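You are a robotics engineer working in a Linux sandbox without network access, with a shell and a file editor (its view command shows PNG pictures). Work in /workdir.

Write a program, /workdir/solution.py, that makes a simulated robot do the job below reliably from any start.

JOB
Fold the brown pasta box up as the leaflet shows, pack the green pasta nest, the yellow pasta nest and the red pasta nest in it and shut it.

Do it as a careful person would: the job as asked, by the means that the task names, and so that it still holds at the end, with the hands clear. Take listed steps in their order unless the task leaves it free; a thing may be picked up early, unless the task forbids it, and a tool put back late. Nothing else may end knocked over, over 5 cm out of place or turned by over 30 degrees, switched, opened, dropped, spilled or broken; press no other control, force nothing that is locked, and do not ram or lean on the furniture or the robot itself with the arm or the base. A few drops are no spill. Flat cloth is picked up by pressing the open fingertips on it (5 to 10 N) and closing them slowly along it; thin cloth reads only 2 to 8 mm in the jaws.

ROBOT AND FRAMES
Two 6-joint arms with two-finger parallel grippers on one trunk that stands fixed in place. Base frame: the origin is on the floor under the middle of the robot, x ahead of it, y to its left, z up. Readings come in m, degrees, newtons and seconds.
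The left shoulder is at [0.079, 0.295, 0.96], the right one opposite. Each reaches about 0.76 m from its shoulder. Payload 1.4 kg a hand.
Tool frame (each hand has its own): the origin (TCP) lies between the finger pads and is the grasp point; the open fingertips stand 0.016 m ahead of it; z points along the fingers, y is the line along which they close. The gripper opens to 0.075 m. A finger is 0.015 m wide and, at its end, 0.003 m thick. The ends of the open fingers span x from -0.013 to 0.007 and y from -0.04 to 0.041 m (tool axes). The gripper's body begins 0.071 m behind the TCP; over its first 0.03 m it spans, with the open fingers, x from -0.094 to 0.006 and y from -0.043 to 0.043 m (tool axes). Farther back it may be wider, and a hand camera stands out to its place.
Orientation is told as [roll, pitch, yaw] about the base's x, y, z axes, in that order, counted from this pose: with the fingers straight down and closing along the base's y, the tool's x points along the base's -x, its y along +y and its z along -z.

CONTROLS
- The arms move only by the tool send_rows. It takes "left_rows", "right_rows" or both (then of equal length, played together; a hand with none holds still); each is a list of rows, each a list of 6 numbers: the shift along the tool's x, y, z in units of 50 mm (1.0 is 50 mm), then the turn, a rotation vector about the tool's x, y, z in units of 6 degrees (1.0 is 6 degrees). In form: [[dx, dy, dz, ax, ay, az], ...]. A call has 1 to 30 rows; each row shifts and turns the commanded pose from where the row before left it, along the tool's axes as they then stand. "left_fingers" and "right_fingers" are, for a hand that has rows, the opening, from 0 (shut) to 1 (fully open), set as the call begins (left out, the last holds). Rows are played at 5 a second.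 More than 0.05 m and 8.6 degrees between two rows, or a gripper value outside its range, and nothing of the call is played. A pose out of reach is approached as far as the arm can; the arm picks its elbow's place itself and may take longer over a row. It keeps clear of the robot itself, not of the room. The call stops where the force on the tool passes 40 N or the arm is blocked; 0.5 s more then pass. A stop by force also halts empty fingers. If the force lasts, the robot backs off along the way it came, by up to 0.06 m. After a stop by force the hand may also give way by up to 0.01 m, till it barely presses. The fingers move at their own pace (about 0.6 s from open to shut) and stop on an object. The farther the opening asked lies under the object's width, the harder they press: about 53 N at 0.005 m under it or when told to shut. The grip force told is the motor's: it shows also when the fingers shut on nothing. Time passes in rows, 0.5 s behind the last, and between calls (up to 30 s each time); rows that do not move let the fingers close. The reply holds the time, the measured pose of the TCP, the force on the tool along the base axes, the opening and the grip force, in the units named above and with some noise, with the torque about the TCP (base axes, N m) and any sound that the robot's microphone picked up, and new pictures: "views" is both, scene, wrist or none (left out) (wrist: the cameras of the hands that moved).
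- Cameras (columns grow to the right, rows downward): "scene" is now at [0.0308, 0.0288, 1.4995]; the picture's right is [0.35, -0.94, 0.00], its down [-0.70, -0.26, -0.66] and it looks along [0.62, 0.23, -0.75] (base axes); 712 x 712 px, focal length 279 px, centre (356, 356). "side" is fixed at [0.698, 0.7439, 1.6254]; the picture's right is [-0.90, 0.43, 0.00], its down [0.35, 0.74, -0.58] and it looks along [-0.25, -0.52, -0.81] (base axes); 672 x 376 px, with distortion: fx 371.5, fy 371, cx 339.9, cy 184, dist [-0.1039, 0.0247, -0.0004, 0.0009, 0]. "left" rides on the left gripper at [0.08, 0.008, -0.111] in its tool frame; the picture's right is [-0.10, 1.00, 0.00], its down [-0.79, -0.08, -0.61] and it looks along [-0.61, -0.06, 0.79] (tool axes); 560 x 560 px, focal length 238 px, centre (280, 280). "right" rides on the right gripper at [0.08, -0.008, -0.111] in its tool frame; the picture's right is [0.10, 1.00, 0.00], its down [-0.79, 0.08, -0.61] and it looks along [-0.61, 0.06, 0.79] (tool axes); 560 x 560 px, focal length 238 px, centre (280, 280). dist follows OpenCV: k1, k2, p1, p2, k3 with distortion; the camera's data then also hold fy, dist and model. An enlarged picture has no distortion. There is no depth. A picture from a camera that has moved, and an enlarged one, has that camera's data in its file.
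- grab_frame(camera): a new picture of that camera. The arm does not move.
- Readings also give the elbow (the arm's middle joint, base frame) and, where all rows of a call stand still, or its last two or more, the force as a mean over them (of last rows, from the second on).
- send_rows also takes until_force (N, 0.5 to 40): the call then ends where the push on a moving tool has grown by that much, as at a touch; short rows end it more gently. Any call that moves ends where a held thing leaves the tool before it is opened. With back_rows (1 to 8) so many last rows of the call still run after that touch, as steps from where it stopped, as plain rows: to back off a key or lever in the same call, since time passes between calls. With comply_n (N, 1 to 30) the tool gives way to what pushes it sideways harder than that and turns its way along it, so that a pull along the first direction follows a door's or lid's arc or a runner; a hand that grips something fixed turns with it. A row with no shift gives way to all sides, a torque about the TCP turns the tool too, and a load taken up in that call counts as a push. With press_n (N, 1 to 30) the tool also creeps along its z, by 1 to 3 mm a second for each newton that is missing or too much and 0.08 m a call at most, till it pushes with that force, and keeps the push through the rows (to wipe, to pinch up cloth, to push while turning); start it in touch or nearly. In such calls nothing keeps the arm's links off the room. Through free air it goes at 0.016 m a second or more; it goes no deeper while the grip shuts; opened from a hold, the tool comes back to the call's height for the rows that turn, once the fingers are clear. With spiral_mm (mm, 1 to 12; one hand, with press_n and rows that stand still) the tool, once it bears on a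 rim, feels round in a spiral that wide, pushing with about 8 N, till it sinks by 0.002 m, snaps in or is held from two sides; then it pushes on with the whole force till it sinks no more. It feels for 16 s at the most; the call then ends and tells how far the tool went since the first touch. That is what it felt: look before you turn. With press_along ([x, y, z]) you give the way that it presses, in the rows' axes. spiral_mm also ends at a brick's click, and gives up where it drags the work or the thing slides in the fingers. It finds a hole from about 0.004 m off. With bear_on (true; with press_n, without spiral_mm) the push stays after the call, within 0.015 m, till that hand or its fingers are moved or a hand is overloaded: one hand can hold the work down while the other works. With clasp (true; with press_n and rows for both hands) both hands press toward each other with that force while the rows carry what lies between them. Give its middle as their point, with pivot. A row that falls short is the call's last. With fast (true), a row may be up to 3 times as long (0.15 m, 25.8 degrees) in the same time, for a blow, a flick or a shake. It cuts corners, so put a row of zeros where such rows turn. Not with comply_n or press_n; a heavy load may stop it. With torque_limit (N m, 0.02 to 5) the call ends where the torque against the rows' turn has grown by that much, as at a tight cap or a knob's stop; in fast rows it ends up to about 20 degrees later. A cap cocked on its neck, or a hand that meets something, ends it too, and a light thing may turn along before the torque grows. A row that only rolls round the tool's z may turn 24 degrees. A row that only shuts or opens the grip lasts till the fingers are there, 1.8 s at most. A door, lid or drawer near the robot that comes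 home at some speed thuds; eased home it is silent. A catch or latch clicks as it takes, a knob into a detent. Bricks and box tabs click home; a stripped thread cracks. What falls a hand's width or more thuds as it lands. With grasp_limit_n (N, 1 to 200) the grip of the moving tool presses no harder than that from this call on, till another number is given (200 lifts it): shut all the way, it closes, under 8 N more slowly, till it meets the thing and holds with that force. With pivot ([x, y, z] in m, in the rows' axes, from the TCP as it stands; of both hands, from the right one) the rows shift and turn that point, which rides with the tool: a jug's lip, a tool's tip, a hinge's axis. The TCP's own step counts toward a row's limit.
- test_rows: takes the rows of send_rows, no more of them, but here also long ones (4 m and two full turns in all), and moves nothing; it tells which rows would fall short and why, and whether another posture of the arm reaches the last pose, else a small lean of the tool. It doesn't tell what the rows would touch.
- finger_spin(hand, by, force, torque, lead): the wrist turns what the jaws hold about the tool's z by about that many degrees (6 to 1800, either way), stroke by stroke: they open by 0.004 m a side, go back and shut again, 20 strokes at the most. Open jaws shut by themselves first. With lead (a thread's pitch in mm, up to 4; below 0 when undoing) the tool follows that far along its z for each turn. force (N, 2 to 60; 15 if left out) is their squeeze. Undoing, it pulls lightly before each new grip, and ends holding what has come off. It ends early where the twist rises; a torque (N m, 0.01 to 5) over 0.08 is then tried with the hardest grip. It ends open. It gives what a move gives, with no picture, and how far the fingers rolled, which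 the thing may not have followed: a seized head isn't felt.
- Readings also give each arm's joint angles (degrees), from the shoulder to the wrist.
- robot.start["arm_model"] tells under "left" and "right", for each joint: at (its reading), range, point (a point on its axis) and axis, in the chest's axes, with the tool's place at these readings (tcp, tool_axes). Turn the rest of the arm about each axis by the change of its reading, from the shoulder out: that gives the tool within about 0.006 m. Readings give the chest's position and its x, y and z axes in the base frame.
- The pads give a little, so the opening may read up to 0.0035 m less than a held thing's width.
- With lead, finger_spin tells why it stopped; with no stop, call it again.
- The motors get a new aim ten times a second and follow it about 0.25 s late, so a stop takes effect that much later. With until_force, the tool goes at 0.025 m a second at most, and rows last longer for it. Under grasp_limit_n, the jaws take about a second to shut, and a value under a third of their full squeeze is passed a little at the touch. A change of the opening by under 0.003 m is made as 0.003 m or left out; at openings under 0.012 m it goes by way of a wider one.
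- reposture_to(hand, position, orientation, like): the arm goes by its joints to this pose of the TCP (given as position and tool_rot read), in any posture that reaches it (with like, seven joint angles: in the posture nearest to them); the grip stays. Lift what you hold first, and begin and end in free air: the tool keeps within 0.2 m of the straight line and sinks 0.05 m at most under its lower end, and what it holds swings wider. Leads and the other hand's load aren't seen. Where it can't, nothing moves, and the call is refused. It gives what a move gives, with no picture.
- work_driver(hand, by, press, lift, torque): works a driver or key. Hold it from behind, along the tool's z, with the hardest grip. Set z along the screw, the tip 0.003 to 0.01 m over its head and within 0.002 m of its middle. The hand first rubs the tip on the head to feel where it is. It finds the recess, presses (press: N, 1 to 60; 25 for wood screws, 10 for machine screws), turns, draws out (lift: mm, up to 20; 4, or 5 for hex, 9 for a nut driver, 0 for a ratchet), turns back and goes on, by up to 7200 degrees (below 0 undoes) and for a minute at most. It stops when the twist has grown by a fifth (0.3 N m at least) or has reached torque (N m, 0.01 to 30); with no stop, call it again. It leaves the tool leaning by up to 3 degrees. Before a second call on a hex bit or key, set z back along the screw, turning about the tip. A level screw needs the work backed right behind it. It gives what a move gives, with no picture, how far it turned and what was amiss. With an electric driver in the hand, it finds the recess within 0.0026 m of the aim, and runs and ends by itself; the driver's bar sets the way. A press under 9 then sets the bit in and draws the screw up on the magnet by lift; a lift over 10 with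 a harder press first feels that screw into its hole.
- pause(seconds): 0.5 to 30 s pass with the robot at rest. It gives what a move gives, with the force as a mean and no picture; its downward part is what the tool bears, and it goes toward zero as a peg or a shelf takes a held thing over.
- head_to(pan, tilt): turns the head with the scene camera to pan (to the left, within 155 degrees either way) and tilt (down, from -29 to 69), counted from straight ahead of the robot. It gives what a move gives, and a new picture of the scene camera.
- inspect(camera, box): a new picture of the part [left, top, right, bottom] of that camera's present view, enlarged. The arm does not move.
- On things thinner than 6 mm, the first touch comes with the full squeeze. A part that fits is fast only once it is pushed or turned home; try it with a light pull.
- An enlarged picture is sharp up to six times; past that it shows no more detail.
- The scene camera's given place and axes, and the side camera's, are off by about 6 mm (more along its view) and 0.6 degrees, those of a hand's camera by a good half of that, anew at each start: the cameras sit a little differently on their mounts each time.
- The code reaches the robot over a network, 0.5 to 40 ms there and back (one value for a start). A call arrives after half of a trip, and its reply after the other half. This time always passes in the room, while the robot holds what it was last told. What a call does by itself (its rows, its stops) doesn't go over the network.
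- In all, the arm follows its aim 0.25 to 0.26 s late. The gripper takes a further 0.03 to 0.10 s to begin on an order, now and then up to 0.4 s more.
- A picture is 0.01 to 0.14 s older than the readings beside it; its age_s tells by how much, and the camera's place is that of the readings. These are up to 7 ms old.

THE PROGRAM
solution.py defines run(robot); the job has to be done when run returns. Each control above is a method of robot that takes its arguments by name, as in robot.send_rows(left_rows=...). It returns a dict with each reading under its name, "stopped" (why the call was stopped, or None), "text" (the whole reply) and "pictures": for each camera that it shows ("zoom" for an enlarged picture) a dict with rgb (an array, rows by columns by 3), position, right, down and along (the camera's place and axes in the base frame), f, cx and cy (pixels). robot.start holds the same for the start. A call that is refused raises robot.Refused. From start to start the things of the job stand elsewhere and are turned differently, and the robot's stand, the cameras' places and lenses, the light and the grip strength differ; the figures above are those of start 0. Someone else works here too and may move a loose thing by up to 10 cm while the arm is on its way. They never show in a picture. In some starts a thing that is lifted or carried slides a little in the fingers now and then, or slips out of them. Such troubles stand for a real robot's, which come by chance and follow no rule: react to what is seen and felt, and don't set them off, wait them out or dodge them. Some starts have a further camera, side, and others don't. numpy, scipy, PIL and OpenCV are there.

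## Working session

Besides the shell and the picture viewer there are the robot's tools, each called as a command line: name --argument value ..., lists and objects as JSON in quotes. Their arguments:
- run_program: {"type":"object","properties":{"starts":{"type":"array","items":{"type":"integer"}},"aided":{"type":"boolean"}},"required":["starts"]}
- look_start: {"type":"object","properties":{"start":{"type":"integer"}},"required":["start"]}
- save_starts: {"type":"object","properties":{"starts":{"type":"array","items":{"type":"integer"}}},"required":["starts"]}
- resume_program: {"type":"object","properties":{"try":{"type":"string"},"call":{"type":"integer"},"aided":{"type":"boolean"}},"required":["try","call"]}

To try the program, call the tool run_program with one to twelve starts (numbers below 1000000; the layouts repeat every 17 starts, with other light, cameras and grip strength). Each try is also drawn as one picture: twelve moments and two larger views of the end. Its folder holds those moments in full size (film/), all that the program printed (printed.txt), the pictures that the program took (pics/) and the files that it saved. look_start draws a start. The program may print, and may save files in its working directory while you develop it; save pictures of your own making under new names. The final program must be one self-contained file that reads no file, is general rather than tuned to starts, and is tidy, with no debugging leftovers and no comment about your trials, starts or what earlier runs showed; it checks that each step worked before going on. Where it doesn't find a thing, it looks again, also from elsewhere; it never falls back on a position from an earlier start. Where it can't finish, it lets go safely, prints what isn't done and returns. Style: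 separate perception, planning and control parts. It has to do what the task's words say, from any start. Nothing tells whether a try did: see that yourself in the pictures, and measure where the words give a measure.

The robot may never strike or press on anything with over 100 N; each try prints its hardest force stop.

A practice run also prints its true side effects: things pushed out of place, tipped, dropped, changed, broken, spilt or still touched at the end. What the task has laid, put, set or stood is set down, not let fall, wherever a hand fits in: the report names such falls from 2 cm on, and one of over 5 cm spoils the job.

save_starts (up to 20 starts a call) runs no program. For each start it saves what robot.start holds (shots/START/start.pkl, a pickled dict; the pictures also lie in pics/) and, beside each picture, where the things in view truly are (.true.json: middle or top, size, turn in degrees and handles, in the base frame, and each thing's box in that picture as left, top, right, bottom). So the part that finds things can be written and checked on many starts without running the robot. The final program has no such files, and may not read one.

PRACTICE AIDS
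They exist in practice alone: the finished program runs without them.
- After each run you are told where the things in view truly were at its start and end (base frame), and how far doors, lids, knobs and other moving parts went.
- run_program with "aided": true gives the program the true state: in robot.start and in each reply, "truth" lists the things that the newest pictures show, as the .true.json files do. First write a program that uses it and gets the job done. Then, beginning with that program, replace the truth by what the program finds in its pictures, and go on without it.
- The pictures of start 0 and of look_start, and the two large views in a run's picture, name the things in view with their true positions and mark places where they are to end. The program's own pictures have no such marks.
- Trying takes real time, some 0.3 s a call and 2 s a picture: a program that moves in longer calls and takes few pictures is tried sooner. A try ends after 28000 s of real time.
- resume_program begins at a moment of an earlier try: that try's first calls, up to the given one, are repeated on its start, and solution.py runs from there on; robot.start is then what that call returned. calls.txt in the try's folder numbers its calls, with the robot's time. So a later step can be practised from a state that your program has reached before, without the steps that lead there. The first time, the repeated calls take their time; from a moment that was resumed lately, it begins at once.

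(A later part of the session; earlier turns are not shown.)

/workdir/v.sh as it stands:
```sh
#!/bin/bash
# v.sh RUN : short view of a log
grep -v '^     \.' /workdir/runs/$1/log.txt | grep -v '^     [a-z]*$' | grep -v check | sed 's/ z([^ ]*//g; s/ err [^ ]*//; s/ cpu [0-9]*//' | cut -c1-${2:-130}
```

```bash
cd /workdir; ./v.sh 072_start0 170 | head -60; cat dev/harness.py
```

```text
== 0 finding the blank t=0 mem=103
  resync ['-0.2,0.1,0.2,-0.2,0.2,-0.3', '0.2,0.2,-0.2,-0.1,0.3,0.2'] > ['0.3,0.3,-0.1,-0.1,0.3,-0.0', '0.2,0.2,-0.2,-0.1,0.3,0.2'] set() 1.5s
  NESTS #42 yellow 637,-50,758 red 705,8,758 err -1,-0,0; green 570,-110,758 err 0,-1,0;
== 13 packing the green nest t=73 mem=441
  PLAN carry:r0.7
    nest off [ 1.   0.  16.8]
   STOP 47 stopped in row 9 (right hand): the held thing left the tool; the commanded pose is now the
  resync ['-0.1,0.0,0.0,-0.2,0.5,0.1', '0.2,0.3,-0.2,-0.4,0.5,0.5'] > ['0.1,0.0,-0.1,-0.1,0.5,0.2', '0.1,0.3,-0.2,-0.3,0.3,0.4'] set() 1.5s
  LOOK #53 t=112 q=0.48 l3/0.41 r14/0.50 @429,174,45 []:  stale lf rf F T I
  NESTS #54 red 705,8,758 yellow 637,-50,758 err -1,-1,0; green 562,-92,758 err 0,-1,0;
  PLAN carry:l0.6
    nest off [ 11.  -11.   16.8]
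  LOOK #66 t=138 q=0.48 l4/0.40 r14/0.50 @429,174,45 []:  stale lf rf F T I
  NESTS #69 red 705,8,758 yellow 637,-50,758 err -1,-1,0; green 42,-15 err -0,-0,-0;
== 14 packing the yellow nest t=138 mem=489
  PLAN carry:r0.6
    nest off [ 3.   1.  16.8]
  LOOK #81 t=167 q=0.47 l3/0.39 r14/0.50 @429,174,45 []:  stale lf rf F T I
  NESTS #84 red 705,8,758 yellow -0,37 err -0,0,-0; green 42,-15 err -0,-0,-0;
== 15 packing the red nest t=167 mem=495
  PLAN slide:l1.3 429,174 45
    nest off [ 4.  -3.  16.8]
  LOOK #92 t=185 q=0.47 l3/0.40 r14/0.50 @429,174,45 []:  stale lf rf F T I
  NESTS #95 red 699,6,758 yellow -0,37 err -0,0,-0; green 42,-15 err -0,-0,-0;
  PLAN slide:l1.2 429,174 45
    nest off [ 5.  -2.  16.8]
  LOOK #103 t=203 q=0.48 l3/0.39 r15/0.51 @429,174,45 []:  stale lf rf F T I
  NESTS #106 red 690,4,758 yellow -0,37 err -0,0,-0; green 42,-15 err -0,-0,-0;
  PLAN slide:l1.1 429,174 45
    nest off [ 3.  -0.  16.8]
  LOOK #114 t=221 q=0.47 l4/0.40 r14/0.50 @429,174,45 []:  stale lf rf F T I
  NESTS #117 red 585,-72,758 yellow -0,37 err -0,0,-0; green 42,-15 err -0,-0,-0;
  PLAN carry:r0.3
    nest off [ 1.   2.  16.8]
  LOOK #129 t=248 q=0.47 l3/0.40 r14/0.50 @429,174,45 []:  stale lf rf F T I
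  NESTS #132 yellow -0,37 green 42,-15 err -0,-0,-0; red -49,-18 err -1,-1,-0;
DONE t=248 cpu=43 mem=530


# ---------------------------------------------------------------- development harness
import pickle,time,traceback,os
np.set_printoptions(precision=1, suppress=True, linewidth=170)
_log=open('log.txt','w')
def log(*a): print(*a,file=_log,flush=True)
SHORT={'left side':'L','right side':'R','left front ear':'lf','right front ear':'rf','left back ear':'lb','right back ear':'rb','front wall':'F','wall top':'T','inner wall':'I','back wall':'B','lid':'D','flap':'P','left wing':'lw','right wing':'rw'}
TRUE={'lid flap':'flap','left lid wing':'left wing','right lid wing':'right wing'}
def mem(): import resource; return resource.getrusage(resource.RUSAGE_SELF).ru_maxrss//1024
def yaw(f): return np.degrees(np.arctan2(f[1,0],f[0,0]))
def fmt(v,k=0): return ','.join(f'{x:.{k}f}' for x in v)
def show(a): return ' '.join(f'{k}={a[n]:.0f}' for n,k in SHORT.items() if abs(a.get(n,0))>0.5)
class Dev:
    truth=False; fresh=[]; calls=0; angles={}; frame=None; tilt=0; nests={}; map=np.eye(4); looks=[]; job=None; step=0; t=0; spots={}; said=''; trace=[]; tag=None
class Proxy:
    def __init__(s,robot): s.last=''; s.r=robot; s.start=robot.start; s.Refused=robot.Refused; s.note(robot.start)
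    def note(s,r):
        Dev.t=r.get('t',Dev.t)
        if 'truth' in r: Dev.fresh=Dev.fresh*(s.last=='inspect')+[TRUE.get(t['name'][16:],t['name'][16:]) for t in r['truth']]
        for t in r.get('truth',[]):
            n=t['name'][16:]; n=TRUE.get(n,n)
            if t['name']=='brown pasta box': Dev.frame=pose([t['centre'][0]*1000,t['centre'][1]*1000,750],turn(Z,t['yaw'])); Dev.tilt=t['tilt']
            elif t['name'].startswith('brown pasta box') and n in PANELS: Dev.angles[n]=t['now']
            elif t['name'].endswith('pasta nest'): Dev.nests[t['name'].split()[0]]=np.r_[np.array(t['centre'])*1000-12*Z,t['tilt']]
    def __getattr__(s,name):
        def call(**k):
            Dev.calls+=1; r=getattr(s.r,name)(**k); s.note(r); s.last=name
            for l in r['text'].split('\n'):
                if 'heard' in l or 'out of reach' in l: log('   !!',l[:120] if 'heard' in l else l[:300],len(k.get('left_rows',k.get('right_rows',[]))))
            if r.get('stopped'): log('   STOP',Dev.calls,str(r['stopped'])[:90])
            return r
        return call
def true_box(box): return box if Dev.frame is None else Box(Dev.map@Dev.frame,dict(Dev.angles),box.nests)
def wrap(cls,name):
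    def deco(f):
        old=getattr(cls,name); setattr(cls,name,lambda s,*a,**k:f(s,lambda:old(s,*a,**k),*a,**k))
    return deco
@wrap(Rig,'play')
def _(s,old,paths,pace=STEADY,gaps=None,**k):
    ok=old()
    if pace<FAST and s.box is not None:
        b=true_box(s.box); out=[]
        for h in paths:
            spot=Dev.spots.get(h,TIP*Z); out.append(f"{h[0]} {fmt(place(inverse(b.frame)@s.tool(h),spot))} F{fmt(b.frame[:3,:3].T@s.push(h,spot))} R{np.linalg.norm(s.reply[h+'_contact_force']):.0f}"+(f" g{s.gap(h):.0f}" if s.gap(h)>1.5 else ''))
        Dev.trace.append(dict(call=Dev.calls,tag=Dev.tag,frame=b.frame,angles=dict(Dev.angles),**{h:(s.read(h),s.aims[h],s.reply[h+'_contact_force'],s.reply[h+'_torque'],Dev.spots.get(h)) for h in paths}))
        now=show(Dev.angles).split()+([f'@{fmt(b.frame[:2,3])},{yaw(b.frame):.0f}']+[f'tilt{Dev.tilt}']*(Dev.tilt>0) if Dev.frame is not None else [])
        log('     .',Dev.calls,' | '.join(out),'||',' '.join(x for x in now if x not in Dev.said)); Dev.said=now
    return ok
for _n in ('_lift','_hoist','_push','_roll','_squeeze','_lay','_lug','_carry','_slide','_shut'):
    @wrap(Hands,_n)
    def _(s,old,k,*a,**kw):
        Dev.spots[k.hand]=k.spot; log('    ',k.manner); return old()
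@wrap(Hands,'perform')
def _(s,old,plan,**k):
    for k in plan[::-1]: Dev.spots[k.hand]=k.spot
    d=lambda k:f"{k.manner}:{k.hand[0]}{k.cost:.1f} z({fmt((s.box.frame[:3,:3].T@k.tools[0,:3,2])*100)})x({fmt((s.box.frame[:3,:3].T@k.tools[0,:3,0])*10)})"
    log('  PLAN',' '.join(map(d,plan)),*([fmt(plan[0].boxes[-1].frame[:2,3]),round(yaw(plan[0].boxes[-1].frame))] if plan[0].manner in('lug','slide') else []))
    try: return old()
    except Mishap as e: log('  MISHAP',e); raise
@wrap(Rig,'resync')
def _(s,old):
    a=set(s.astray); lag=lambda:[fmt(np.degrees(s.read(h)-s.aims[h]),1) for h in sorted(a)]; b=lag(); t=Dev.t; old()
    if a: log('  resync',b,'>',lag(),s.astray,f'{Dev.t-t:.1f}s')
@wrap(Hands,'withdraw')
def _(s,old): log('  withdraw'); old()
def record(kind,view,*a): Dev.looks.append((kind,Dev.calls-2*(kind=='box'),view.frame,view.f,view.centre,np.packbits(view.open),*a))
@wrap(Eyes,'zoom')
def _(s,old,*a): Dev.view=old(); return Dev.view
@wrap(Eyes,'from_hand')
def _(s,old,*a): Dev.view=old(); return Dev.view
@wrap(Eyes,'watch')
def _(s,old,hand,box):
    v=old(); raw=s.rig.arms[hand].eye(s.rig.read(hand),s.rig.aims[hand]); d=place(v.frame@inverse(raw),box.frame[:3,3])-box.frame[:3,3]
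    Dev.side.append((hand,Dev.calls,raw,v.f,v.centre,np.packbits(v.open))); Dev.note+=f' {hand[0]}{np.linalg.norm(d):.0f}/{agreement(v,box)[0]:.2f}'; return v
@wrap(Eyes,'find_box')
def _(s,old,box,worked,usual):
    t=time.process_time(); Dev.side=[]; Dev.note=''
    try: found,q=old()
    except Trouble:
        if not Dev.truth: raise
        found,q=box,0.3; log('  LOST')
    tb=true_box(found); stale={n:found.angles[n] for n in SHORT if n not in Dev.fresh}; tb=tb.folded(stale); pack=lambda b:(b.frame,b.angles,b.nests); record('box',Dev.view,pack(box),worked,pack(tb),pack(found),Dev.side[-2:])
    e=inverse(tb.frame)@found.frame; bad={n:found.angles[n]-tb.angles[n] for n in SHORT if abs(found.angles[n]-tb.angles[n])>2.5}
    log(f'  LOOK #{Dev.calls} t={Dev.t:.0f} q={q:.2f}{Dev.note} @{fmt(found.frame[:2,3])},{yaw(found.frame):.0f} err {fmt(e[:2,3],1)},{yaw(e):.1f} [{show(bad)}] cpu {time.process_time()-t:.0f}:',show(tb.angles),*(['stale',*map(SHORT.get,stale)] if 0<len(stale)<14 else []))
    if Dev.truth=='big':
        fix={n:tb.angles[n] for n,v in bad.items() if abs(v)>15 and n not in FRONT[1:]}; far=np.linalg.norm(e[:2,3])>5 or abs(yaw(e))>3
        if fix or far: log('  REPAIR',show(fix),far); found=tb if far or 'front wall' in fix else found.folded(fix)
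    elif Dev.truth: found=tb if np.linalg.norm(e[:2,3])>4 or abs(yaw(e))>2 else tb.at(found.frame)
    return found,q
@wrap(Job,'check_box')
def _(s,old):
    try: old()
    finally: log(f'    check {agreement(Dev.view,s.box)[0]:.2f}/{s.quality:.2f}')
@wrap(Eyes,'find_lid')
def _(s,old,hand,box):
    f=old(); v=Dev.view; tb=true_box(box); pack=lambda b:(b.frame,b.angles,b.nests); record('lid',v,pack(box),pack(tb),pack(f))
    e=lambda b:fmt(place(inverse(box.frame),flap_edge(b))[1:]); log(f'    lid plan {e(box)} seen {e(f)} true {e(tb)} q={agreement(v,f,family("lid"))[0]:.2f}'); return f
@wrap(Job,'check_nest')
def _(s,old,colour,hand):
    try: old(); log('    nest off',find_nests(Dev.view,s.loose[colour]+0.7*NEST_HEIGHT*Z,70)[colour]-s.loose[colour])
    finally: record('nest',Dev.view,colour,s.loose[colour],{c:place(Dev.map,p[:3]) for c,p in Dev.nests.items()})
@wrap(Job,'look_for_nests')
def _(s,old):
    if Dev.step==0 and Dev.frame is not None: Dev.map=s.box.frame@inverse(Dev.frame)
    old(); all_=s.loose|{c:place(s.box.frame,(*p,CARD)) for c,p in s.box.nests.items()}
    log(f'  NESTS #{Dev.calls}',*[f"{c} {fmt(s.box.nests.get(c,p))}"+(f" err {fmt(p-place(Dev.map,Dev.nests[c][:3]))}"+(f" tilt{Dev.nests[c][3]}" if Dev.nests[c][3] else '') if c in Dev.nests else '')+';' for c,p in all_.items()])
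    checkpoint(s)
@wrap(Job,'look')
def _(s,old,*a): old(); checkpoint(s)
def plain(b): return dict(vars(b))
def checkpoint(j):
    h=j.hands; os.makedirs('ck',exist_ok=True)
    pickle.dump(dict(step=Dev.step,map=Dev.map,arms={n:(a.offsets,a.shift,a.mount) for n,a in h.arms.items()},start=Dev.start,aims=h.aims,clicks=h.clicks,box=(h.box.frame,h.box.angles,h.box.nests),
        skews=j.eyes.skews,astray=h.astray,eyes=(j.eyes.error,{k:(v if k!='rgb' else np.zeros(v.shape[:2]+(0,),'u1')) for k,v in j.eyes.picture.items()}),table=(j.table.height,plain(j.table.top),[plain(b) for b in j.table.tall],[plain(b) for b in j.table.low]),
        job={k:v for k,v in vars(j).items() if k not in('hands','eyes','table')}),open(f'ck/{Dev.calls}.pkl','wb'))
    pickle.dump(Dev.looks,open('looks.pkl','wb'))
def make(cls,d): o=cls.__new__(cls); vars(o).update(d); return o
def restore(p,path):
    c=pickle.load(open(path,'rb')); now=p.start; Dev.start=c['start']; p.start=Dev.start|{'pictures':{h:v|{'rgb':np.zeros((560,560,0),'u1')} for h,v in Dev.start['pictures'].items()}}; j=Job(p); h=j.hands; h.reply=now
    for n,a in h.arms.items(): a.offsets,a.shift,a.mount=c['arms'][n]
    h.aims,h.clicks,h.box=c['aims'],c['clicks'],Box(*c['box']); j.eyes.error,j.eyes.picture=c['eyes']; j.eyes.skews=c.get('skews',j.eyes.skews); h.astray=c.get('astray',set(HANDS)); vars(j).update(c['job'])
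    t=c['table']; j.table=make(Table,dict(height=t[0],top=make(Block,t[1]),tall=[make(Block,b) for b in t[2]],low=[make(Block,b) for b in t[3]])); h.planner=Planner(h.arms,j.table); j.mind_nests()
    Dev.map,Dev.step,Dev.calls=c['map'],c['step'],int(os.path.basename(path)[:-4])
    if 'left_position' not in now: h.reply=p.pause(seconds=0.5)
    return j
def develop(robot,truth=True,resume=None,first=None,last=99,extra=None,only=range(99)):
    Dev.truth=truth; p=Proxy(robot)
    if resume: j=restore(p,resume)
    else:
        Dev.start={k:v for k,v in robot.start.items() if k not in('pictures','truth')}|{'pictures':{h:{k:v for k,v in robot.start['pictures'][h].items() if k!='rgb'} for h in HANDS}}; j=Job(p); j.hands.astray=set(HANDS)
    Dev.job=j
    try:
        for i,(name,step) in enumerate(j.steps()):
            if (Dev.step if first is None else first)<=i<=last and i in only:
                Dev.step=i; log(f'== {i} {name} t={Dev.t:.0f} mem={mem()}'); step()
        if extra: extra(j)
        log('DONE',f't={Dev.t:.0f} cpu={time.process_time():.0f} mem={mem()}')
    except (Trouble,Mishap) as e: log('TROUBLE',e); j.let_go()
    except Exception: log('CRASH',traceback.format_exc()[-900:])
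    pickle.dump(Dev.trace,open('trace.pkl','wb'))
    pickle.dump(Dev.looks,open('looks.pkl','wb'))
```

```bash
cd /workdir; cat src/a_math.py src/b_shapes.py src/c_arm.py
```

```text
"""Folds a pasta box from its flat blank, packs three pasta nests in it and shuts it.

Lengths are in mm, angles in degrees (joint angles in radians) and forces in N.
"""
import contextlib
import copy
import functools
import itertools
import re

import cv2
import numpy as np
from scipy.ndimage import maximum_filter
from scipy.optimize import least_squares
from scipy.sparse import csr_matrix
from scipy.sparse.csgraph import dijkstra
from scipy.spatial import KDTree
from scipy.spatial.distance import cdist
from scipy.spatial.transform import Rotation

HANDS = ('left', 'right')
X, Y, Z = np.eye(3)


class Trouble(Exception):
    """A step of the job can't be done."""


class Mishap(Exception):
    """A move went wrong, and may be tried again after a new look."""


# ======================================================================================
# Geometry
# ======================================================================================

def sind(angle):
    return np.sin(np.radians(angle))


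def cosd(angle):
    return np.cos(np.radians(angle))


def unit(v):
    v = np.asarray(v, float)
    return v / (np.linalg.norm(v, axis=-1, keepdims=True) + 1e-12)


def dot(a, b):
    return (a * b).sum(-1)


def turn(axis, degrees):
    """Rotation matrices about one axis."""
    x, y, z = unit(axis)
    k = np.array([[0, -z, y], [z, 0, -x], [-y, x, 0]])
    a = np.radians(degrees)[..., None, None]
    return np.eye(3) + np.sin(a) * k + (1 - np.cos(a)) * (k @ k)


def rotate(rotation, v):
    return (rotation @ np.asarray(v, float)[..., None])[..., 0]


def pose(position=(0, 0, 0), rotation=np.eye(3)):
    position = np.asarray(position, float)
    out = np.zeros(np.broadcast_shapes(position.shape[:-1], rotation.shape[:-2]) + (4, 4))
    out[..., :3, :3], out[..., :3, 3], out[..., 3, 3] = rotation, position, 1
    return out


def inverse(frame):
    back = np.swapaxes(frame[..., :3, :3], -1, -2)
    return pose(-rotate(back, frame[..., :3, 3]), back)


def place(frame, points):
    """Points (n, 3), or one point, carried by each of the frames."""
    points = np.asarray(points, float)
    if points.ndim == 1:
        return rotate(frame[..., :3, :3], points) + frame[..., :3, 3]
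    return points @ np.swapaxes(frame[..., :3, :3], -1, -2) + frame[..., None, :3, 3]


def swing(point, axis, degrees):
    """The motion of turning about a line."""
    rotation = turn(axis, degrees)
    return pose(point - rotate(rotation, point), rotation)


def twist(v):
    """The pose for a shift and a rotation vector (radians)."""
    return pose(v[:3], Rotation.from_rotvec(v[3:6]).as_matrix())


def untwist(frame):
    return np.concatenate([frame[..., :3, 3], Rotation.from_matrix(frame[..., :3, :3]).as_rotvec()], -1)


def between(a, b, share):
    step = untwist(inverse(a) @ b)
    return a @ twist(step * share)


def resample(wanted, given, rows):
    return np.stack([np.interp(wanted, given, column) for column in np.transpose(rows)], -1)


def nearest_rotation(matrix):
    u, _, v = np.linalg.svd(matrix)
    return u @ v


def angle_about(axis, a, b):
    """Signed angle (radians) from a to b, seen along the axis."""
    return np.arctan2(dot(np.cross(a, b), axis), dot(a, b) - dot(a, axis) * dot(b, axis))


def pointing(z, x):
    """The rotation whose z axis is z and whose x axis is as near to x as it can be."""
    z = unit(z)
    x = unit(x - z * dot(z, np.asarray(x, float))[..., None])
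    return np.stack([x, np.cross(z, x), z], -1)


def held_at(point, rotation, spot):
    """The tool pose that has its spot (tool frame) at the point."""
    return pose(point - rotate(rotation, spot), rotation)


# ======================================================================================
# Model of the box
# ======================================================================================
# The box's frame has its origin under the middle of the base, +y toward the lid and +z up.

CARD = 2.6
WALL = 48.0
NEST_RADIUS, NEST_HEIGHT, BOARD = 27.0, 24.0, 9.0


class Block:
    """A convex outline (anticlockwise), drawn out from one height to another, at a pose."""

    def __init__(self, frame, outline, low, high):
        self.frame, self.outline, self.low, self.high = frame, np.array(outline, float), low, high
        along = unit(np.roll(self.outline, -1, 0) - self.outline)
        self.normals = along[:, ::-1] * [1, -1]

    def distance(self, points):
        local = (points - self.frame[:3, 3]) @ self.frame[:3, :3]
        across = (local[..., :2] @ self.normals.T - dot(self.outline, self.normals)).max(-1)
        upward = np.maximum(self.low - local[..., 2], local[..., 2] - self.high)
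        return np.hypot(np.maximum(across, 0), np.maximum(upward, 0)) + np.minimum(np.maximum(across, upward), 0)

    def hides(self, eye, points):
        """Which of the points the block hides from the eye."""
        eye = place(inverse(self.frame), eye)
        rays = place(inverse(self.frame), points) - eye
        normals = np.vstack([np.c_[self.normals, np.zeros(len(self.normals))], Z, -Z])
        room = np.r_[dot(self.outline, self.normals), self.high, -self.low] - normals @ eye
        rate = rays @ normals.T
        share = room / np.where(np.abs(rate) < 1e-9, 1e-9, rate)
        enter = np.where(rate < 0, share, 0).max(1)
        return np.maximum(enter, 0) < np.minimum(np.where(rate >= 0, share, 1).min(1), 1)


def rectangle(left, right, near, far):
    return [(left, near), (right, near), (right, far), (left, far)]


class Panel:
    """A panel of the flat blank: what it hangs on, its crease, the way it sticks out and its outline."""

    def __init__(self, parent, crease, outward, outline):
        self.parent, self.outline = parent, np.array(outline, float)
        self.crease, self.outward = np.array([*crease, CARD / 2]), np.array([*outward, 0.0])
        self.axis = np.cross(self.outward, Z)
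        self.length = ((self.outline - crease) @ outward).max()
        self.rim = np.vstack([np.linspace((*a, 0), (*b, 0), int(np.linalg.norm(b - a) / 40) + 1, endpoint=False)
                              for a, b in zip(self.outline, np.roll(self.outline, -1, 0))])

    def mirrored(self):
        flip = np.array([-1, 1])
        return Panel(self.parent.replace('right', 'left'), self.crease[:2] * flip, self.outward[:2] * flip,
                     self.outline[::-1] * flip)


def _panels():
    right = {
        'right side': Panel('base', (91.5, 0), (1, 0), rectangle(91.5, 139.5, -73.6, 73.6)),
        'right front ear': Panel('right side', (116, -73.2), (0, -1), [
            (94.5, -73.2), (94.5, -133.5), (127.5, -133.5), (137.5, -113.5), (137.5, -73.2)]),
        'right back ear': Panel('right side', (116, 73.2), (0, 1), [
            (94.5, 73.2), (137.5, 73.2), (137.5, 109.6), (127.5, 129.6), (94.5, 129.6)]),
        'right wing': Panel('lid', (87, 211), (1, 0), [
            (87, 131.5), (97, 136), (103, 140), (115, 156), (126.3, 176), (126.3, 247.5), (87, 262)])}
    return {
        'base': Panel(None, (0, 0), (0, 1), rectangle(-91.5, 91.5, -76.5, 76.5)),
        'front wall': Panel('base', (0, -76.5), (0, -1), rectangle(-92.3, 92.3, -124.5, -76.5)),
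        'wall top': Panel('front wall', (0, -124.5), (0, -1), rectangle(-88.3, 88.3, -131.1, -124.5)),
        'inner wall': Panel('wall top', (0, -131.1), (0, -1), [(-85.6, -178), (85.6, -178), (88.3, -131.1), (-88.3, -131.1)]),
        'back wall': Panel('base', (0, 76.5), (0, 1), rectangle(-91.5, 91.5, 76.5, 124.7)),
        'lid': Panel('back wall', (0, 124.7), (0, 1), rectangle(-87, 87, 124.7, 267.7)),
        'flap': Panel('lid', (0, 267.7), (0, 1), [(-81.4, 267.7), (81.4, 267.7), (69.7, 308.5), (-69.7, 308.5)]),
        **right, **{name.replace('right', 'left'): panel.mirrored() for name, panel in right.items()}}


PANELS = _panels()


class Box:
    """Where the box is, how far each of its creases is folded, and where on its base which nests stand."""

    def __init__(self, frame, angles=None, nests=None):
        self.frame, self.nests = frame, nests or {}
        self.angles = {name: 0.0 for name in PANELS} | (angles or {})

    def folded(self, angles):
        return Box(self.frame, self.angles | angles, self.nests)

    def at(self, frame):
        return Box(frame, self.angles, self.nests)

    def holding(self, nests):
        return Box(self.frame, self.angles, nests)

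    def panel(self, name):
        """What carries a panel's points from the flat blank to their place in the room."""
        panel = PANELS[name]
        if panel.parent is None:
            return self.frame
        return self.panel(panel.parent) @ swing(panel.crease, panel.axis, self.angles[name])

    def blocks(self):
        return ({name: Block(self.panel(name), panel.outline, 0, CARD) for name, panel in PANELS.items()}
                | {colour: nest_block(place(self.frame, (*spot, CARD))) for colour, spot in self.nests.items()})

    def rim(self, names=PANELS):
        """Points along the edges of the panels."""
        return np.vstack([place(self.panel(name), PANELS[name].rim) for name in names])


def nest_block(foot):
    angles = np.arange(0, 360, 45)
    return Block(pose(foot), (NEST_RADIUS + 2) * np.c_[cosd(angles), sind(angles)], 0, NEST_HEIGHT)


# ======================================================================================
# Shape of the robot
# ======================================================================================

PLATFORM = Block(np.eye(4), rectangle(-72, 160, -415, 415), 820, 900)
TIP = 16.0
FULL_GAP = 75.0


def _balls(first, last, count, radius):
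    return np.c_[np.linspace(first, last, count), np.full(count, radius)]


def _finger():
    """Balls (x, y, z, radius) that fill a finger whose pad lies at y = 0."""
    rows = []
    for z in (14.7, 11, 7, 2, -4, -10, -17, -24, -32, -40, -48):
        radius = np.interp(z, [-45, -8, 16], [11, 2.8, 1.25])
        back = np.interp(z, [-42, -34, -22, 7, 16], [-94, -65, -45, -13, -4])
        count = int((6 - back - 2 * radius) / max(5, 1.6 * radius)) + 2
        rows.append(_balls((back + radius, radius, z), (6 - radius, radius, z), count, radius))
    return np.vstack(rows)


FINGER = _finger()
PALM = np.vstack([_balls((x, -29, -70), (x, 29, -70), 4, 15) for x in np.linspace(-80, -8, 5)]
                 + [_balls((-44, 0, -105), (-44, 0, -150), 3, 34), _balls((0, 0, -115), (60, 0, -115), 5, 9),
                    [(82, 0, -113, 16)]])


def hand_balls(gap):
    """Balls that fill the gripper, in the tool's frame."""
    finger = FINGER + [0, gap / 2, 0, 0]
    return np.vstack([finger, finger * [1, -1, 1, 1], PALM])


def rough_hand(gap):
    """A few balls round the gripper, in the tool's frame."""
    half = np.array([(0, 2, 8, 9), (-9, 3, -8, 15), (-17, 6, -32, 23), (-58, 9, -48, 24)]) + [0, gap / 2, 0, 0]
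    half = np.vstack([half, (-70, 20, -70, 30), (-18, 20, -70, 30)])
    return np.vstack([half, half * [1, -1, 1, 1], (-44, 0, -108, 35), (-44, 0, -145, 35), (15, 0, -115, 14), (45, 0, -115, 14),
                      (82, 0, -113, 22)])


def carry(frames, balls):
    centres = place(frames, balls[:, :3])
    return np.concatenate([centres, np.broadcast_to(balls[:, 3:], centres.shape[:-1] + (1,))], -1)


def clearance(balls, blocks):
    """The least distance from the balls (..., n, 4) to any of the blocks."""
    return np.min([(block.distance(balls[..., :3]) - balls[..., 3]).min(-1) for block in blocks], 0)


def apart(a, b):
    """The least distance from the balls a (..., n, 4) to the balls b (k, 4)."""
    centres = a[..., :3].reshape(-1, 3)
    distances = np.concatenate([(cdist(part, b[:, :3]) - b[:, 3]).min(1) for part in np.array_split(centres, len(centres) // 400 + 1)])
    return (distances.reshape(a.shape[:-1]) - a[..., 3]).min(-1)


# ======================================================================================
# Model of an arm
# ======================================================================================

class Chain:
    """The six joints of an arm, as the robot describes them."""

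    USED = [0, 1, 3, 4, 5, 6]

    def __init__(self, start, hand):
        model = start['arm_model'][hand]
        chest = np.array(start['chest position']) * 1000
        self.home = np.radians(model['at'])[self.USED]
        self.low, self.high = np.radians(model['range'])[self.USED].T
        self.points = np.array(model['point'])[self.USED] * 1000 + chest
        self.axes = unit(np.array(model['axis'])[self.USED])
        self.tool = pose(np.array(model['tcp']) * 1000 + chest, nearest_rotation(np.array(model['tool_axes']).T))
        self.wrist = self.points[5] + self.axes[5] * dot(self.points[4] - self.points[5], self.axes[5])

    def links(self, q):
        """How each link has moved from its home pose: (..., 6, 4, 4)."""
        moved, out = np.eye(4), []
        for i in range(6):
            moved = moved @ swing(self.points[i], self.axes[i], np.degrees(q[..., i] - self.home[i]))
            out.append(moved)
        return np.stack(out, -3)

    def forward(self, q):
        return self.links(q)[..., 5, :, :] @ self.tool

    def joints(self, q):
        """A point on each joint's axis, and that axis."""
        links = self.links(q)
        return rotate(links[..., :3, :3], self.points) + links[..., :3, 3], rotate(links[..., :3, :3], self.axes)

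    def balls(self, q):
        """Balls that fill the upper arm, the forearm and the wrist."""
        p, links = self.points, self.links(q)
        outward = unit(p[4] - self.wrist)
        parts = {1: _balls(p[1] + 90 * unit(p[2] - p[1]), p[2], 4, 55), 2: _balls(p[2] + 45 * Z, p[3], 7, 44),
                 3: np.vstack([_balls(p[3], p[3] + 30 * outward, 2, 42), _balls(self.wrist, self.wrist + 64 * outward, 3, 41)])}
        return np.concatenate([carry(links[..., link, :, :], balls) for link, balls in parts.items()], -2)

    def torques(self, q, point, force):
        """The joint torques (N m) that make the tool push with a force at a point."""
        points, axes = self.joints(q)
        return dot(axes, np.cross(point[..., None, :] - points, np.asarray(force)[..., None, :])) / 1000

    def solve(self, tool):
        """Joint angles for tool poses. Beyond reach the elbow comes out past straight."""
        p, a = self.points, self.axes
        moved = tool @ inverse(self.tool)
        normal = a[1]
        wrist = place(moved, self.wrist) - p[0]
        outward = np.cross(normal, Z)
        d0 = angle_about(a[0], outward * np.sign(outward @ (self.wrist - p[0])), wrist)
        back = turn(a[0], -np.degrees(d0))
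        wrist, rest = rotate(back, wrist) + p[0], back @ moved[..., :3, :3]
        aim = rotate(rest, a[5])
        d4 = (np.arcsin(np.clip(aim @ normal, -1, 1)) - np.arcsin(a[5] @ normal)) * np.sign(np.cross(a[4], a[5]) @ normal)
        tilt = turn(a[4], np.degrees(d4))
        pitch = angle_about(normal, rotate(tilt, a[5]), aim)
        lean = turn(normal, np.degrees(pitch))
        d5 = angle_about(a[5], a[4], rotate(np.swapaxes(lean @ tilt, -1, -2) @ rest, a[4]))
        span = wrist - rotate(lean, self.wrist - p[3]) - p[1]
        upper, fore = p[2] - p[1], p[3] - p[2]
        cosine = (dot(span, span) - upper @ upper - fore @ fore) / (2 * np.sqrt((upper @ upper) * (fore @ fore)))
        bend = np.arccos(np.clip(cosine, -1, 1)) - np.clip(3 * (cosine - 1), 0, 1)
        bent = angle_about(normal, upper, fore)
        d2 = np.sign(bent) * bend - bent
        d1 = angle_about(normal, upper + rotate(turn(normal, np.degrees(d2)), fore), span)
        q = self.home + np.stack([d0, d1, d2, pitch - d1 - d2, d4, d5], -1)
        middle = (self.low + self.high) / 2
        return (q - middle + np.pi) % (2 * np.pi) - np.pi + middle

    def margin(self, q):
        """Degrees left to the nearest joint's end, to a stretched elbow or to an arm that points away from the table."""
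        low = np.maximum(self.low, np.radians([-76, -180, 27, -180, -180, -180]))
        return np.degrees(np.minimum(q - low, self.high - q).min(-1))


class Arm:
    """An arm with what is known of how its true pose differs from its readings."""

    STIFFNESS = np.array([310, 300, 300, 20, 18, 12.0])
    REST = np.radians([-50, -30, 108, 74, 90, 0])
    WATCH = np.radians([-32, -14, 101, 74, 48, -80])
    FRICTION = np.array([1.0, 1.5, 1.5, 0.12, 0.1, 0.1])
    GIVE = np.array([1.5, 1.1, 1.0, 7.5, 5.4, 10.0]) / 1000

    def __init__(self, start, hand):
        self.hand = hand
        self.chain = Chain(start, hand)
        self.offsets, self.shift, self.mount = np.zeros(6), np.zeros(3), np.zeros(6)
        self.camera = inverse(self.read_pose(start)) @ camera_pose(start['pictures'][hand])
        self.camera[:3, 3] = 80, 7.5 if hand == 'left' else -7.5, -111

    def read_pose(self, reply):
        rotation = Rotation.from_euler('xyz', reply[self.hand + '_tool_rot'], degrees=True).as_matrix()
        return pose(np.array(reply[self.hand + '_position']) * 1000, rotation * [-1, 1, -1])

    def read_joints(self, reply):
        return self.chain.solve(self.read_pose(reply))

    def sag(self, q):
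        """How far the hand's weight bends the joints beyond what the motors read."""
        return self.GIVE * self.chain.torques(q, place(self.chain.forward(q), (-40, 0, -110)), (0, 0, -9.0))

    def true_joints(self, q, aim=None):
        """The joints' true angles at readings q, with the motors aiming at aim."""
        torque = 0 if aim is None else self.STIFFNESS * (aim - q)
        return q + self.offsets + self.sag(q) - self.GIVE * torque

    def tool(self, q):
        return pose(self.shift) @ self.chain.forward(q)

    def solve(self, tool):
        return self.chain.solve(pose(-self.shift) @ tool)

    def eye(self, readings, aim):
        """The true pose of the hand's camera."""
        return self.tool(self.true_joints(readings, aim)) @ self.camera @ twist(self.mount)

    def outline(self, q, gap):
        """Balls round the arm and its hand."""
        return self.told_outline(q, gap) + [*self.shift, 0]

    def told_outline(self, aims, gap):
        """Balls round the arm where the robot takes it to be, as it keeps the arms clear of each other."""
        return np.concatenate([self.chain.balls(aims), carry(self.chain.forward(aims), rough_hand(gap))], -2)

    def aim(self, q, force=(0, 0, 0), spot=(0, 0, 0)):
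        """What to tell the motors, so that the joints truly stand at q while the tool's spot pushes with the force."""
        tool = self.chain.forward(q)
        torque = self.chain.torques(q, tool[..., :3, 3] + rotate(tool[..., :3, :3], spot), force)
        return q - self.offsets - self.sag(q) + torque * (1 / self.STIFFNESS + self.GIVE)

    def push(self, q, aim, spot):
        """The force with which the tool's spot pushes, as the motors' lag shows it."""
        levers = self.chain.torques(q, place(self.chain.forward(q), spot), np.eye(3)).T
        return np.linalg.lstsq(levers / self.FRICTION[:, None], self.STIFFNESS * (aim - q) / self.FRICTION, rcond=None)[0]


def camera_pose(picture):
    return pose(np.array(picture['position']) * 1000, nearest_rotation(np.c_[picture['right'], picture['down'], picture['along']]))
```

```bash
cd /workdir; cat src/i_job.py src/g_rig.py
```

```text
# ======================================================================================
# The job
# ======================================================================================

EARS = {'left front ear': (136, 68), 'right front ear': (136, 68), 'left back ear': (160, 88), 'right back ear': (160, 88)}
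WINGS = ['left wing', 'right wing']


class Job:
    """Goes through the leaflet, and looks at the result of each step before the next."""

    def __init__(self, robot):
        self.hands = Hands(robot)
        self.eyes = Eyes(self.hands)
        self.table, self.quality, self.loose = None, 0.0, {}

    @property
    def box(self):
        return self.hands.box

    @property
    def locked(self):
        return self.hands.clicks >= 2

    def angle(self, name):
        return self.box.angles[name]

    def steps(self):
        step = functools.partial
        return [('finding the blank', self.prepare),
                *((f'the {name}', step(self.fold, name, side_ways, 140, 72, 140)) for name in SIDES),
                *((f'the {name}', step(self.fold, name, ear_ways, *EARS[name], 172)) for name in EARS),
                ('the front wall', self.front_wall),
                ('the back wall', self.crease_back_wall),
                *((f'the {name}', step(self.fold, name, wing_ways, 157, 87, 170)) for name in WINGS),
                ('the flap', self.flap),
                ('raising the lid', self.raise_lid),
                *((f'packing the {colour} nest', step(self.pack, colour)) for colour in NEST_HUES),
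                ('shutting the lid', self.shut)]

    # Looking

    def prepare(self):
        """Finds the blank, the table and the nests, and how far the arms truly stand from their readings."""
        hands, eyes = self.hands, self.eyes
        hands.go({hand: Arm.REST for hand in HANDS}, FAST)
        for _ in range(3):
            head, hands.box = eyes.find_blank()
            self.chart_table()
            sightings = []
            for hand in HANDS:
                for q in hands.planner.lookouts(hand, self.box, 8, hands.outline(other(hand))):
                    hands.travel(hand, q, FULL_GAP)
                    sightings.append(Sighting(eyes.from_hand(hand), hands.arms[hand], hands.read(hand), hands.aims[hand]))
                hands.park(Arm.REST)
            if agreement(eyes.zoom(self.box.rim(), 45), Box(head.view.frame @ head.relative))[0] > 0.6 * head.quality:
                hands.box, eyes.error = survey(hands.arms, head, sightings, self.box)
                self.quality = head.quality
                self.chart_table()
                self.look_for_nests()
                return
        raise Trouble('the blank does not lie still')

    def chart_table(self):
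        self.table = Table(self.eyes.whole(), self.box)
        self.hands.planner = Planner(self.hands.arms, self.table)

    def look(self, worked=()):
        known = LOCKED if self.locked else {}
        worked = [names for names in worked if names[0] not in known]
        found, self.quality = self.eyes.find_box(self.box.folded(known), worked, self.quality)
        self.hands.box = found.folded(known)

    def look_for_nests(self):
        hints = [(place(block.frame, (*block.outline.mean(0), 0)), np.ptp(block.outline, axis=0).max() / 2 + 50) for block in self.table.low[:1]]
        hints += [(self.box.frame[:3, 3], 130)] * (self.angle('inner wall') > 45)
        found = self.eyes.find_nests(self.table, self.box, hints)
        packed = {colour: place(inverse(self.box.frame), foot)[:2] for colour, foot in found.items() if in_box(self.box, foot)}
        self.hands.box = self.box.holding(packed)
        self.loose = {colour: foot for colour, foot in found.items() if colour not in packed}
        self.mind_nests()

    def mind_nests(self, but=None):
        self.hands.planner.nests = [nest_block(foot) for colour, foot in self.loose.items() if colour != but]

    def check_box(self):
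        if agreement(self.eyes.zoom(self.box.rim(), 24), self.box)[0] < 0.5 * self.quality:
            raise Mishap('the box is not where it was')

    def check_nest(self, colour, hand):
        """Makes sure that the nest stands where it was seen before. From aside, its rings show below its top."""
        rings = self.loose[colour] + 0.7 * NEST_HEIGHT * Z
        seen = find_nests(self.eyes.from_hand(hand), rings, 70).get(colour)
        if seen is None or np.linalg.norm(seen - rings) > 21:
            raise Mishap(f'the {colour} nest is not where it was')

    def gauge_flap(self, hand):
        """How much lower the flap's edge hangs than it should."""
        return np.clip(flap_edge(self.box)[2] - flap_edge(self.eyes.find_lid(hand, self.box))[2], -15, 25)

    # Working

    def attempt(self, plan, worked=(), check=None, **looks):
        """Makes the strokes of a plan as far as they go, and looks at what has come of them. Tells whether all were made.

        The last check before the touch is left out where a closer look has twice shown that nothing has moved.
        """
        hands, before = self.hands, self.box
        try:
            hands.perform(plan, check=(check or self.check_box) if hands.planner.failures < 2 else lambda: None, **looks)
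            hands.park()
            went_well = True
        except Mishap:
            hands.retreat()
            went_well = False
        self.look(worked)
        changed = np.abs(self.box.rim() - before.rim()).max() > 8 or went_well and not worked
        hands.planner.failures = 0 if changed else hands.planner.failures + 1
        return went_well

    def arrange(self, ways, good=1.6):
        """A plan for the ways, after the box has been moved to where the arms can carry one out."""
        for _ in range(9):
            plan, move = self.hands.planner.placing(self.box, ways, good)
            if plan is None:
                break
            if move is None:
                return plan
            self.attempt([move])
            good = max(good, cost_of(plan))
        raise Trouble('the arms cannot get at it')

    def work(self, ways, worked, **values):
        """Tells in what manner the last stroke was made, if all went well."""
        plan = self.arrange(functools.partial(ways, **values))
        return self.attempt(plan, worked) and plan[-1].manner

    def until(self, done, ways, worked, **values):
        for _ in range(8):
            if not done():
                self.work(ways, worked, **values)
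        if not done():
            raise Trouble('it does not stay folded')

    def fold(self, name, ways, top, least, limit):
        """Folds a panel to top, and farther up to the limit, till it keeps the least angle."""
        parent = PANELS[name].parent
        worked = [(parent, name)] if parent in SIDES else [tuple(LID[:2]), (name,)] if parent == 'lid' else [(name,)]
        for _ in range(10):
            if self.angle(name) >= least:
                return
            if self.work(ways, worked, name=name, top=top) == 'set' and self.angle(name) > 60:
                top = min(top + max(least + 3 - self.angle(name), 0) / KEPT, limit)
        if self.angle(name) < least - 4:
            raise Trouble('it does not stay folded')

    def front_wall(self):
        """Folds the front wall up, its top over and the inner wall down, till both of its tabs have clicked into their slots."""
        worked = [tuple(FRONT)] + [(name,) for name in SIDES]
        for _ in range(12):
            if self.angle('wall top') + self.angle('inner wall') < 38:
                self.work(top_ways, [tuple(FRONT[:2])])
            elif self.angle('front wall') < 30:
                self.work(front_ways, [tuple(FRONT[:2])])
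            else:
                for name in SIDES:
                    if self.angle(name) < 76:
                        self.work(prop_ways, [], name=name)
                self.work(roll_ways, worked)
            if self.locked:
                return
        raise Trouble('the tabs do not click home')

    def crease_back_wall(self):
        """Folds the back wall up and lays it back, so that the wings and the flap can be folded against the table."""
        worked = [tuple(LID[:2]), ('flap',)]
        self.until(lambda: self.angle('flap') > 12, flap_ways, [('flap',)], top=112)
        self.until(lambda: self.angle('back wall') > 25, back_ways, worked, manner='push')
        self.until(lambda: self.angle('back wall') < 15, lay_ways, worked)

    def flap(self):
        self.until(lambda: self.angle('flap') > 44, flap_ways, [tuple(LID[:2]), ('flap',)], top=112)

    def raise_lid(self):
        self.until(lambda: self.angle('back wall') > 34, back_ways, [tuple(LID[:2])], manner='set')

    def pack(self, colour):
        for _ in range(7):
            if colour in self.box.nests:
                return
            if colour in self.loose:
                plan = self.plan_carry(colour)
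                self.attempt(plan, check=functools.partial(self.check_nest, colour, plan[0].hand))
            self.look_for_nests()
        raise Trouble('the nest is not in the box')

    def plan_carry(self, colour):
        """A plan that packs the nest, or first brings it nearer."""
        self.mind_nests(but=colour)
        planner, foot = self.hands.planner, self.loose[colour]
        packing = functools.partial(packing_ways, foot=foot)
        plan = planner.plan(self.box, packing)
        if planner.remoteness(foot) < 600 or plan and plan[0].cost < 2.5:
            return self.arrange(packing)
        return self.arrange(functools.partial(fetching_ways, foot=foot, depots=planner.depots), good=3.0)

    def shut(self):
        for _ in range(4):
            self.attempt(self.arrange(shutting_ways), [tuple(LID[:2]), ('flap',)], gauge=self.gauge_flap)
            if self.angle('back wall') + self.angle('lid') > 172:
                return
        raise Trouble('the lid does not stay shut')

    def let_go(self):
        if self.table is not None:
            with contextlib.suppress(Trouble):
                self.hands.retreat()


def run(robot):
    job = Job(robot)
    steps = job.steps()
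    for done, (_, step) in enumerate(steps):
        try:
            step()
        except (Trouble, Mishap, robot.Refused) as trouble:
            job.let_go()
            print(f'Stopped, as {trouble}. Not done:', ', '.join(name for name, _ in steps[done:]))
            return
    print('The nests are packed and the box is shut.')


# ======================================================================================
# Control: the motors
# ======================================================================================

FAST, STEADY, SLOW = 35.0, 12.0, 4.0


class Rig:
    """Moves the arms along paths of motor angles and keeps track of what they were told."""

    def __init__(self, robot):
        self.robot, self.reply = robot, robot.start
        self.arms = {hand: Arm(robot.start, hand) for hand in HANDS}
        self.clicks, self.astray = 0, set()
        self.aims = {hand: self.read(hand) for hand in HANDS}

    def read(self, hand):
        return self.arms[hand].read_joints(self.reply)

    def joints(self, hand):
        return self.arms[hand].true_joints(self.read(hand), self.aims[hand])

    def tool(self, hand):
        return self.arms[hand].tool(self.joints(hand))

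    def gap(self, hand):
        return self.reply[hand + '_finger_gap'] * 1000

    def outline(self, hand):
        arm, gap = self.arms[hand], self.gap(hand)
        return np.vstack([arm.outline(self.joints(hand), gap), arm.told_outline(self.aims[hand], gap)])

    def hear(self, reply):
        self.reply = reply
        self.clicks += reply['text'].count('click')

    def wait(self, seconds):
        self.hear(self.robot.pause(seconds=seconds))

    def resync(self):
        """After a move that fell short, the robot's aim is not quite known. In free air it can be set anew."""
        for hand in sorted(self.astray):
            tool = self.arms[hand].chain.forward(self.aims[hand])
            orientation = Rotation.from_matrix(tool[:3, :3] * [-1, 1, -1]).as_euler('xyz', degrees=True)
            with contextlib.suppress(self.robot.Refused):
                self.hear(self.robot.reposture_to(hand=hand, position=(tool[:3, 3] / 1000).tolist(), orientation=orientation.tolist(),
                                                  like=list(self.reply[hand + '_joint angles'])))
                self.astray.remove(hand)

    def push(self, hand, spot):
        return self.arms[hand].push(self.read(hand), self.aims[hand], spot)

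    def _rows(self, paths, pace):
        """The hands' aims, in step with each other and about pace mm apart."""
        count = max(len(aims) for aims in paths.values())
        share = np.linspace(0, 1, 4 * count + 21)
        fine, cost = {}, 1e-9
        for hand, aims in paths.items():
            aims = np.vstack([self.aims[hand], aims])
            fine[hand] = resample(share, np.linspace(0, 1, len(aims)), aims)
            tools = self.arms[hand].chain.forward(fine[hand])
            steps = untwist(inverse(tools[:-1]) @ tools[1:])
            cost = np.maximum(cost, np.linalg.norm(steps[:, :3], axis=1) / pace)
            cost = np.maximum(cost, np.degrees(np.linalg.norm(steps[:, 3:], axis=1)) / min(7.5, 0.5 * pace))
        cost = np.r_[0, np.cumsum(cost)]
        marks = np.linspace(0, cost[-1], int(np.ceil(cost[-1])) + 1)[1:]
        return {hand: resample(marks, cost, aims) for hand, aims in fine.items()}

    def play(self, paths, pace=STEADY, gaps=None, rest=0, **options):
        """Sends each hand in paths along its aims. Tells whether they ran to the end."""
        paths = self._rows({hand: np.atleast_2d(aims) for hand, aims in paths.items()}, pace)
        count = max(len(aims) for aims in paths.values()) + rest
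        paths = {hand: aims[np.minimum(np.arange(count), len(aims) - 1)] for hand, aims in paths.items()}
        for first in range(0, count, 30):
            call = dict(options)
            for hand, aims in paths.items():
                tools = self.arms[hand].chain.forward(np.vstack([self.aims[hand], aims[first:first + 30]]))
                steps = untwist(inverse(tools[:-1]) @ tools[1:])
                call[hand + '_rows'] = (steps / np.r_[[50] * 3, [np.radians(6)] * 3]).tolist()
                if gaps and hand in gaps:
                    call[hand + '_fingers'] = float(np.clip(gaps[hand] / FULL_GAP, 0, 1))
            self.hear(self.robot.send_rows(**call))
            if not self.keep_track({hand: aims[first:first + 30] for hand, aims in paths.items()}, loaded=pace < FAST):
                return False
        return True

    def keep_track(self, played, loaded):
        """Notes where a call has left the aims, and tells whether it ran to its end.

        A stop sets them to where the hands stand. A row that falls short is the call's last.
        """
        short = {hand: int(row) for hand, row in re.findall(r'(left|right) hand out of reach.*?row (\d+)', self.reply['text'])}
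        for hand, aims in played.items():
            aims = [self.aims[hand], *aims][:min(short.values(), default=len(aims)) + 1]
            self.aims[hand] = aims[-1] if hand not in short else aims[-2] if loaded else self.read(hand)
        self.astray |= set(short)
        if self.reply['stopped']:
            self.aims, self.astray = {hand: self.read(hand) for hand in HANDS}, set(HANDS)
        return not (short or self.reply['stopped'])
```

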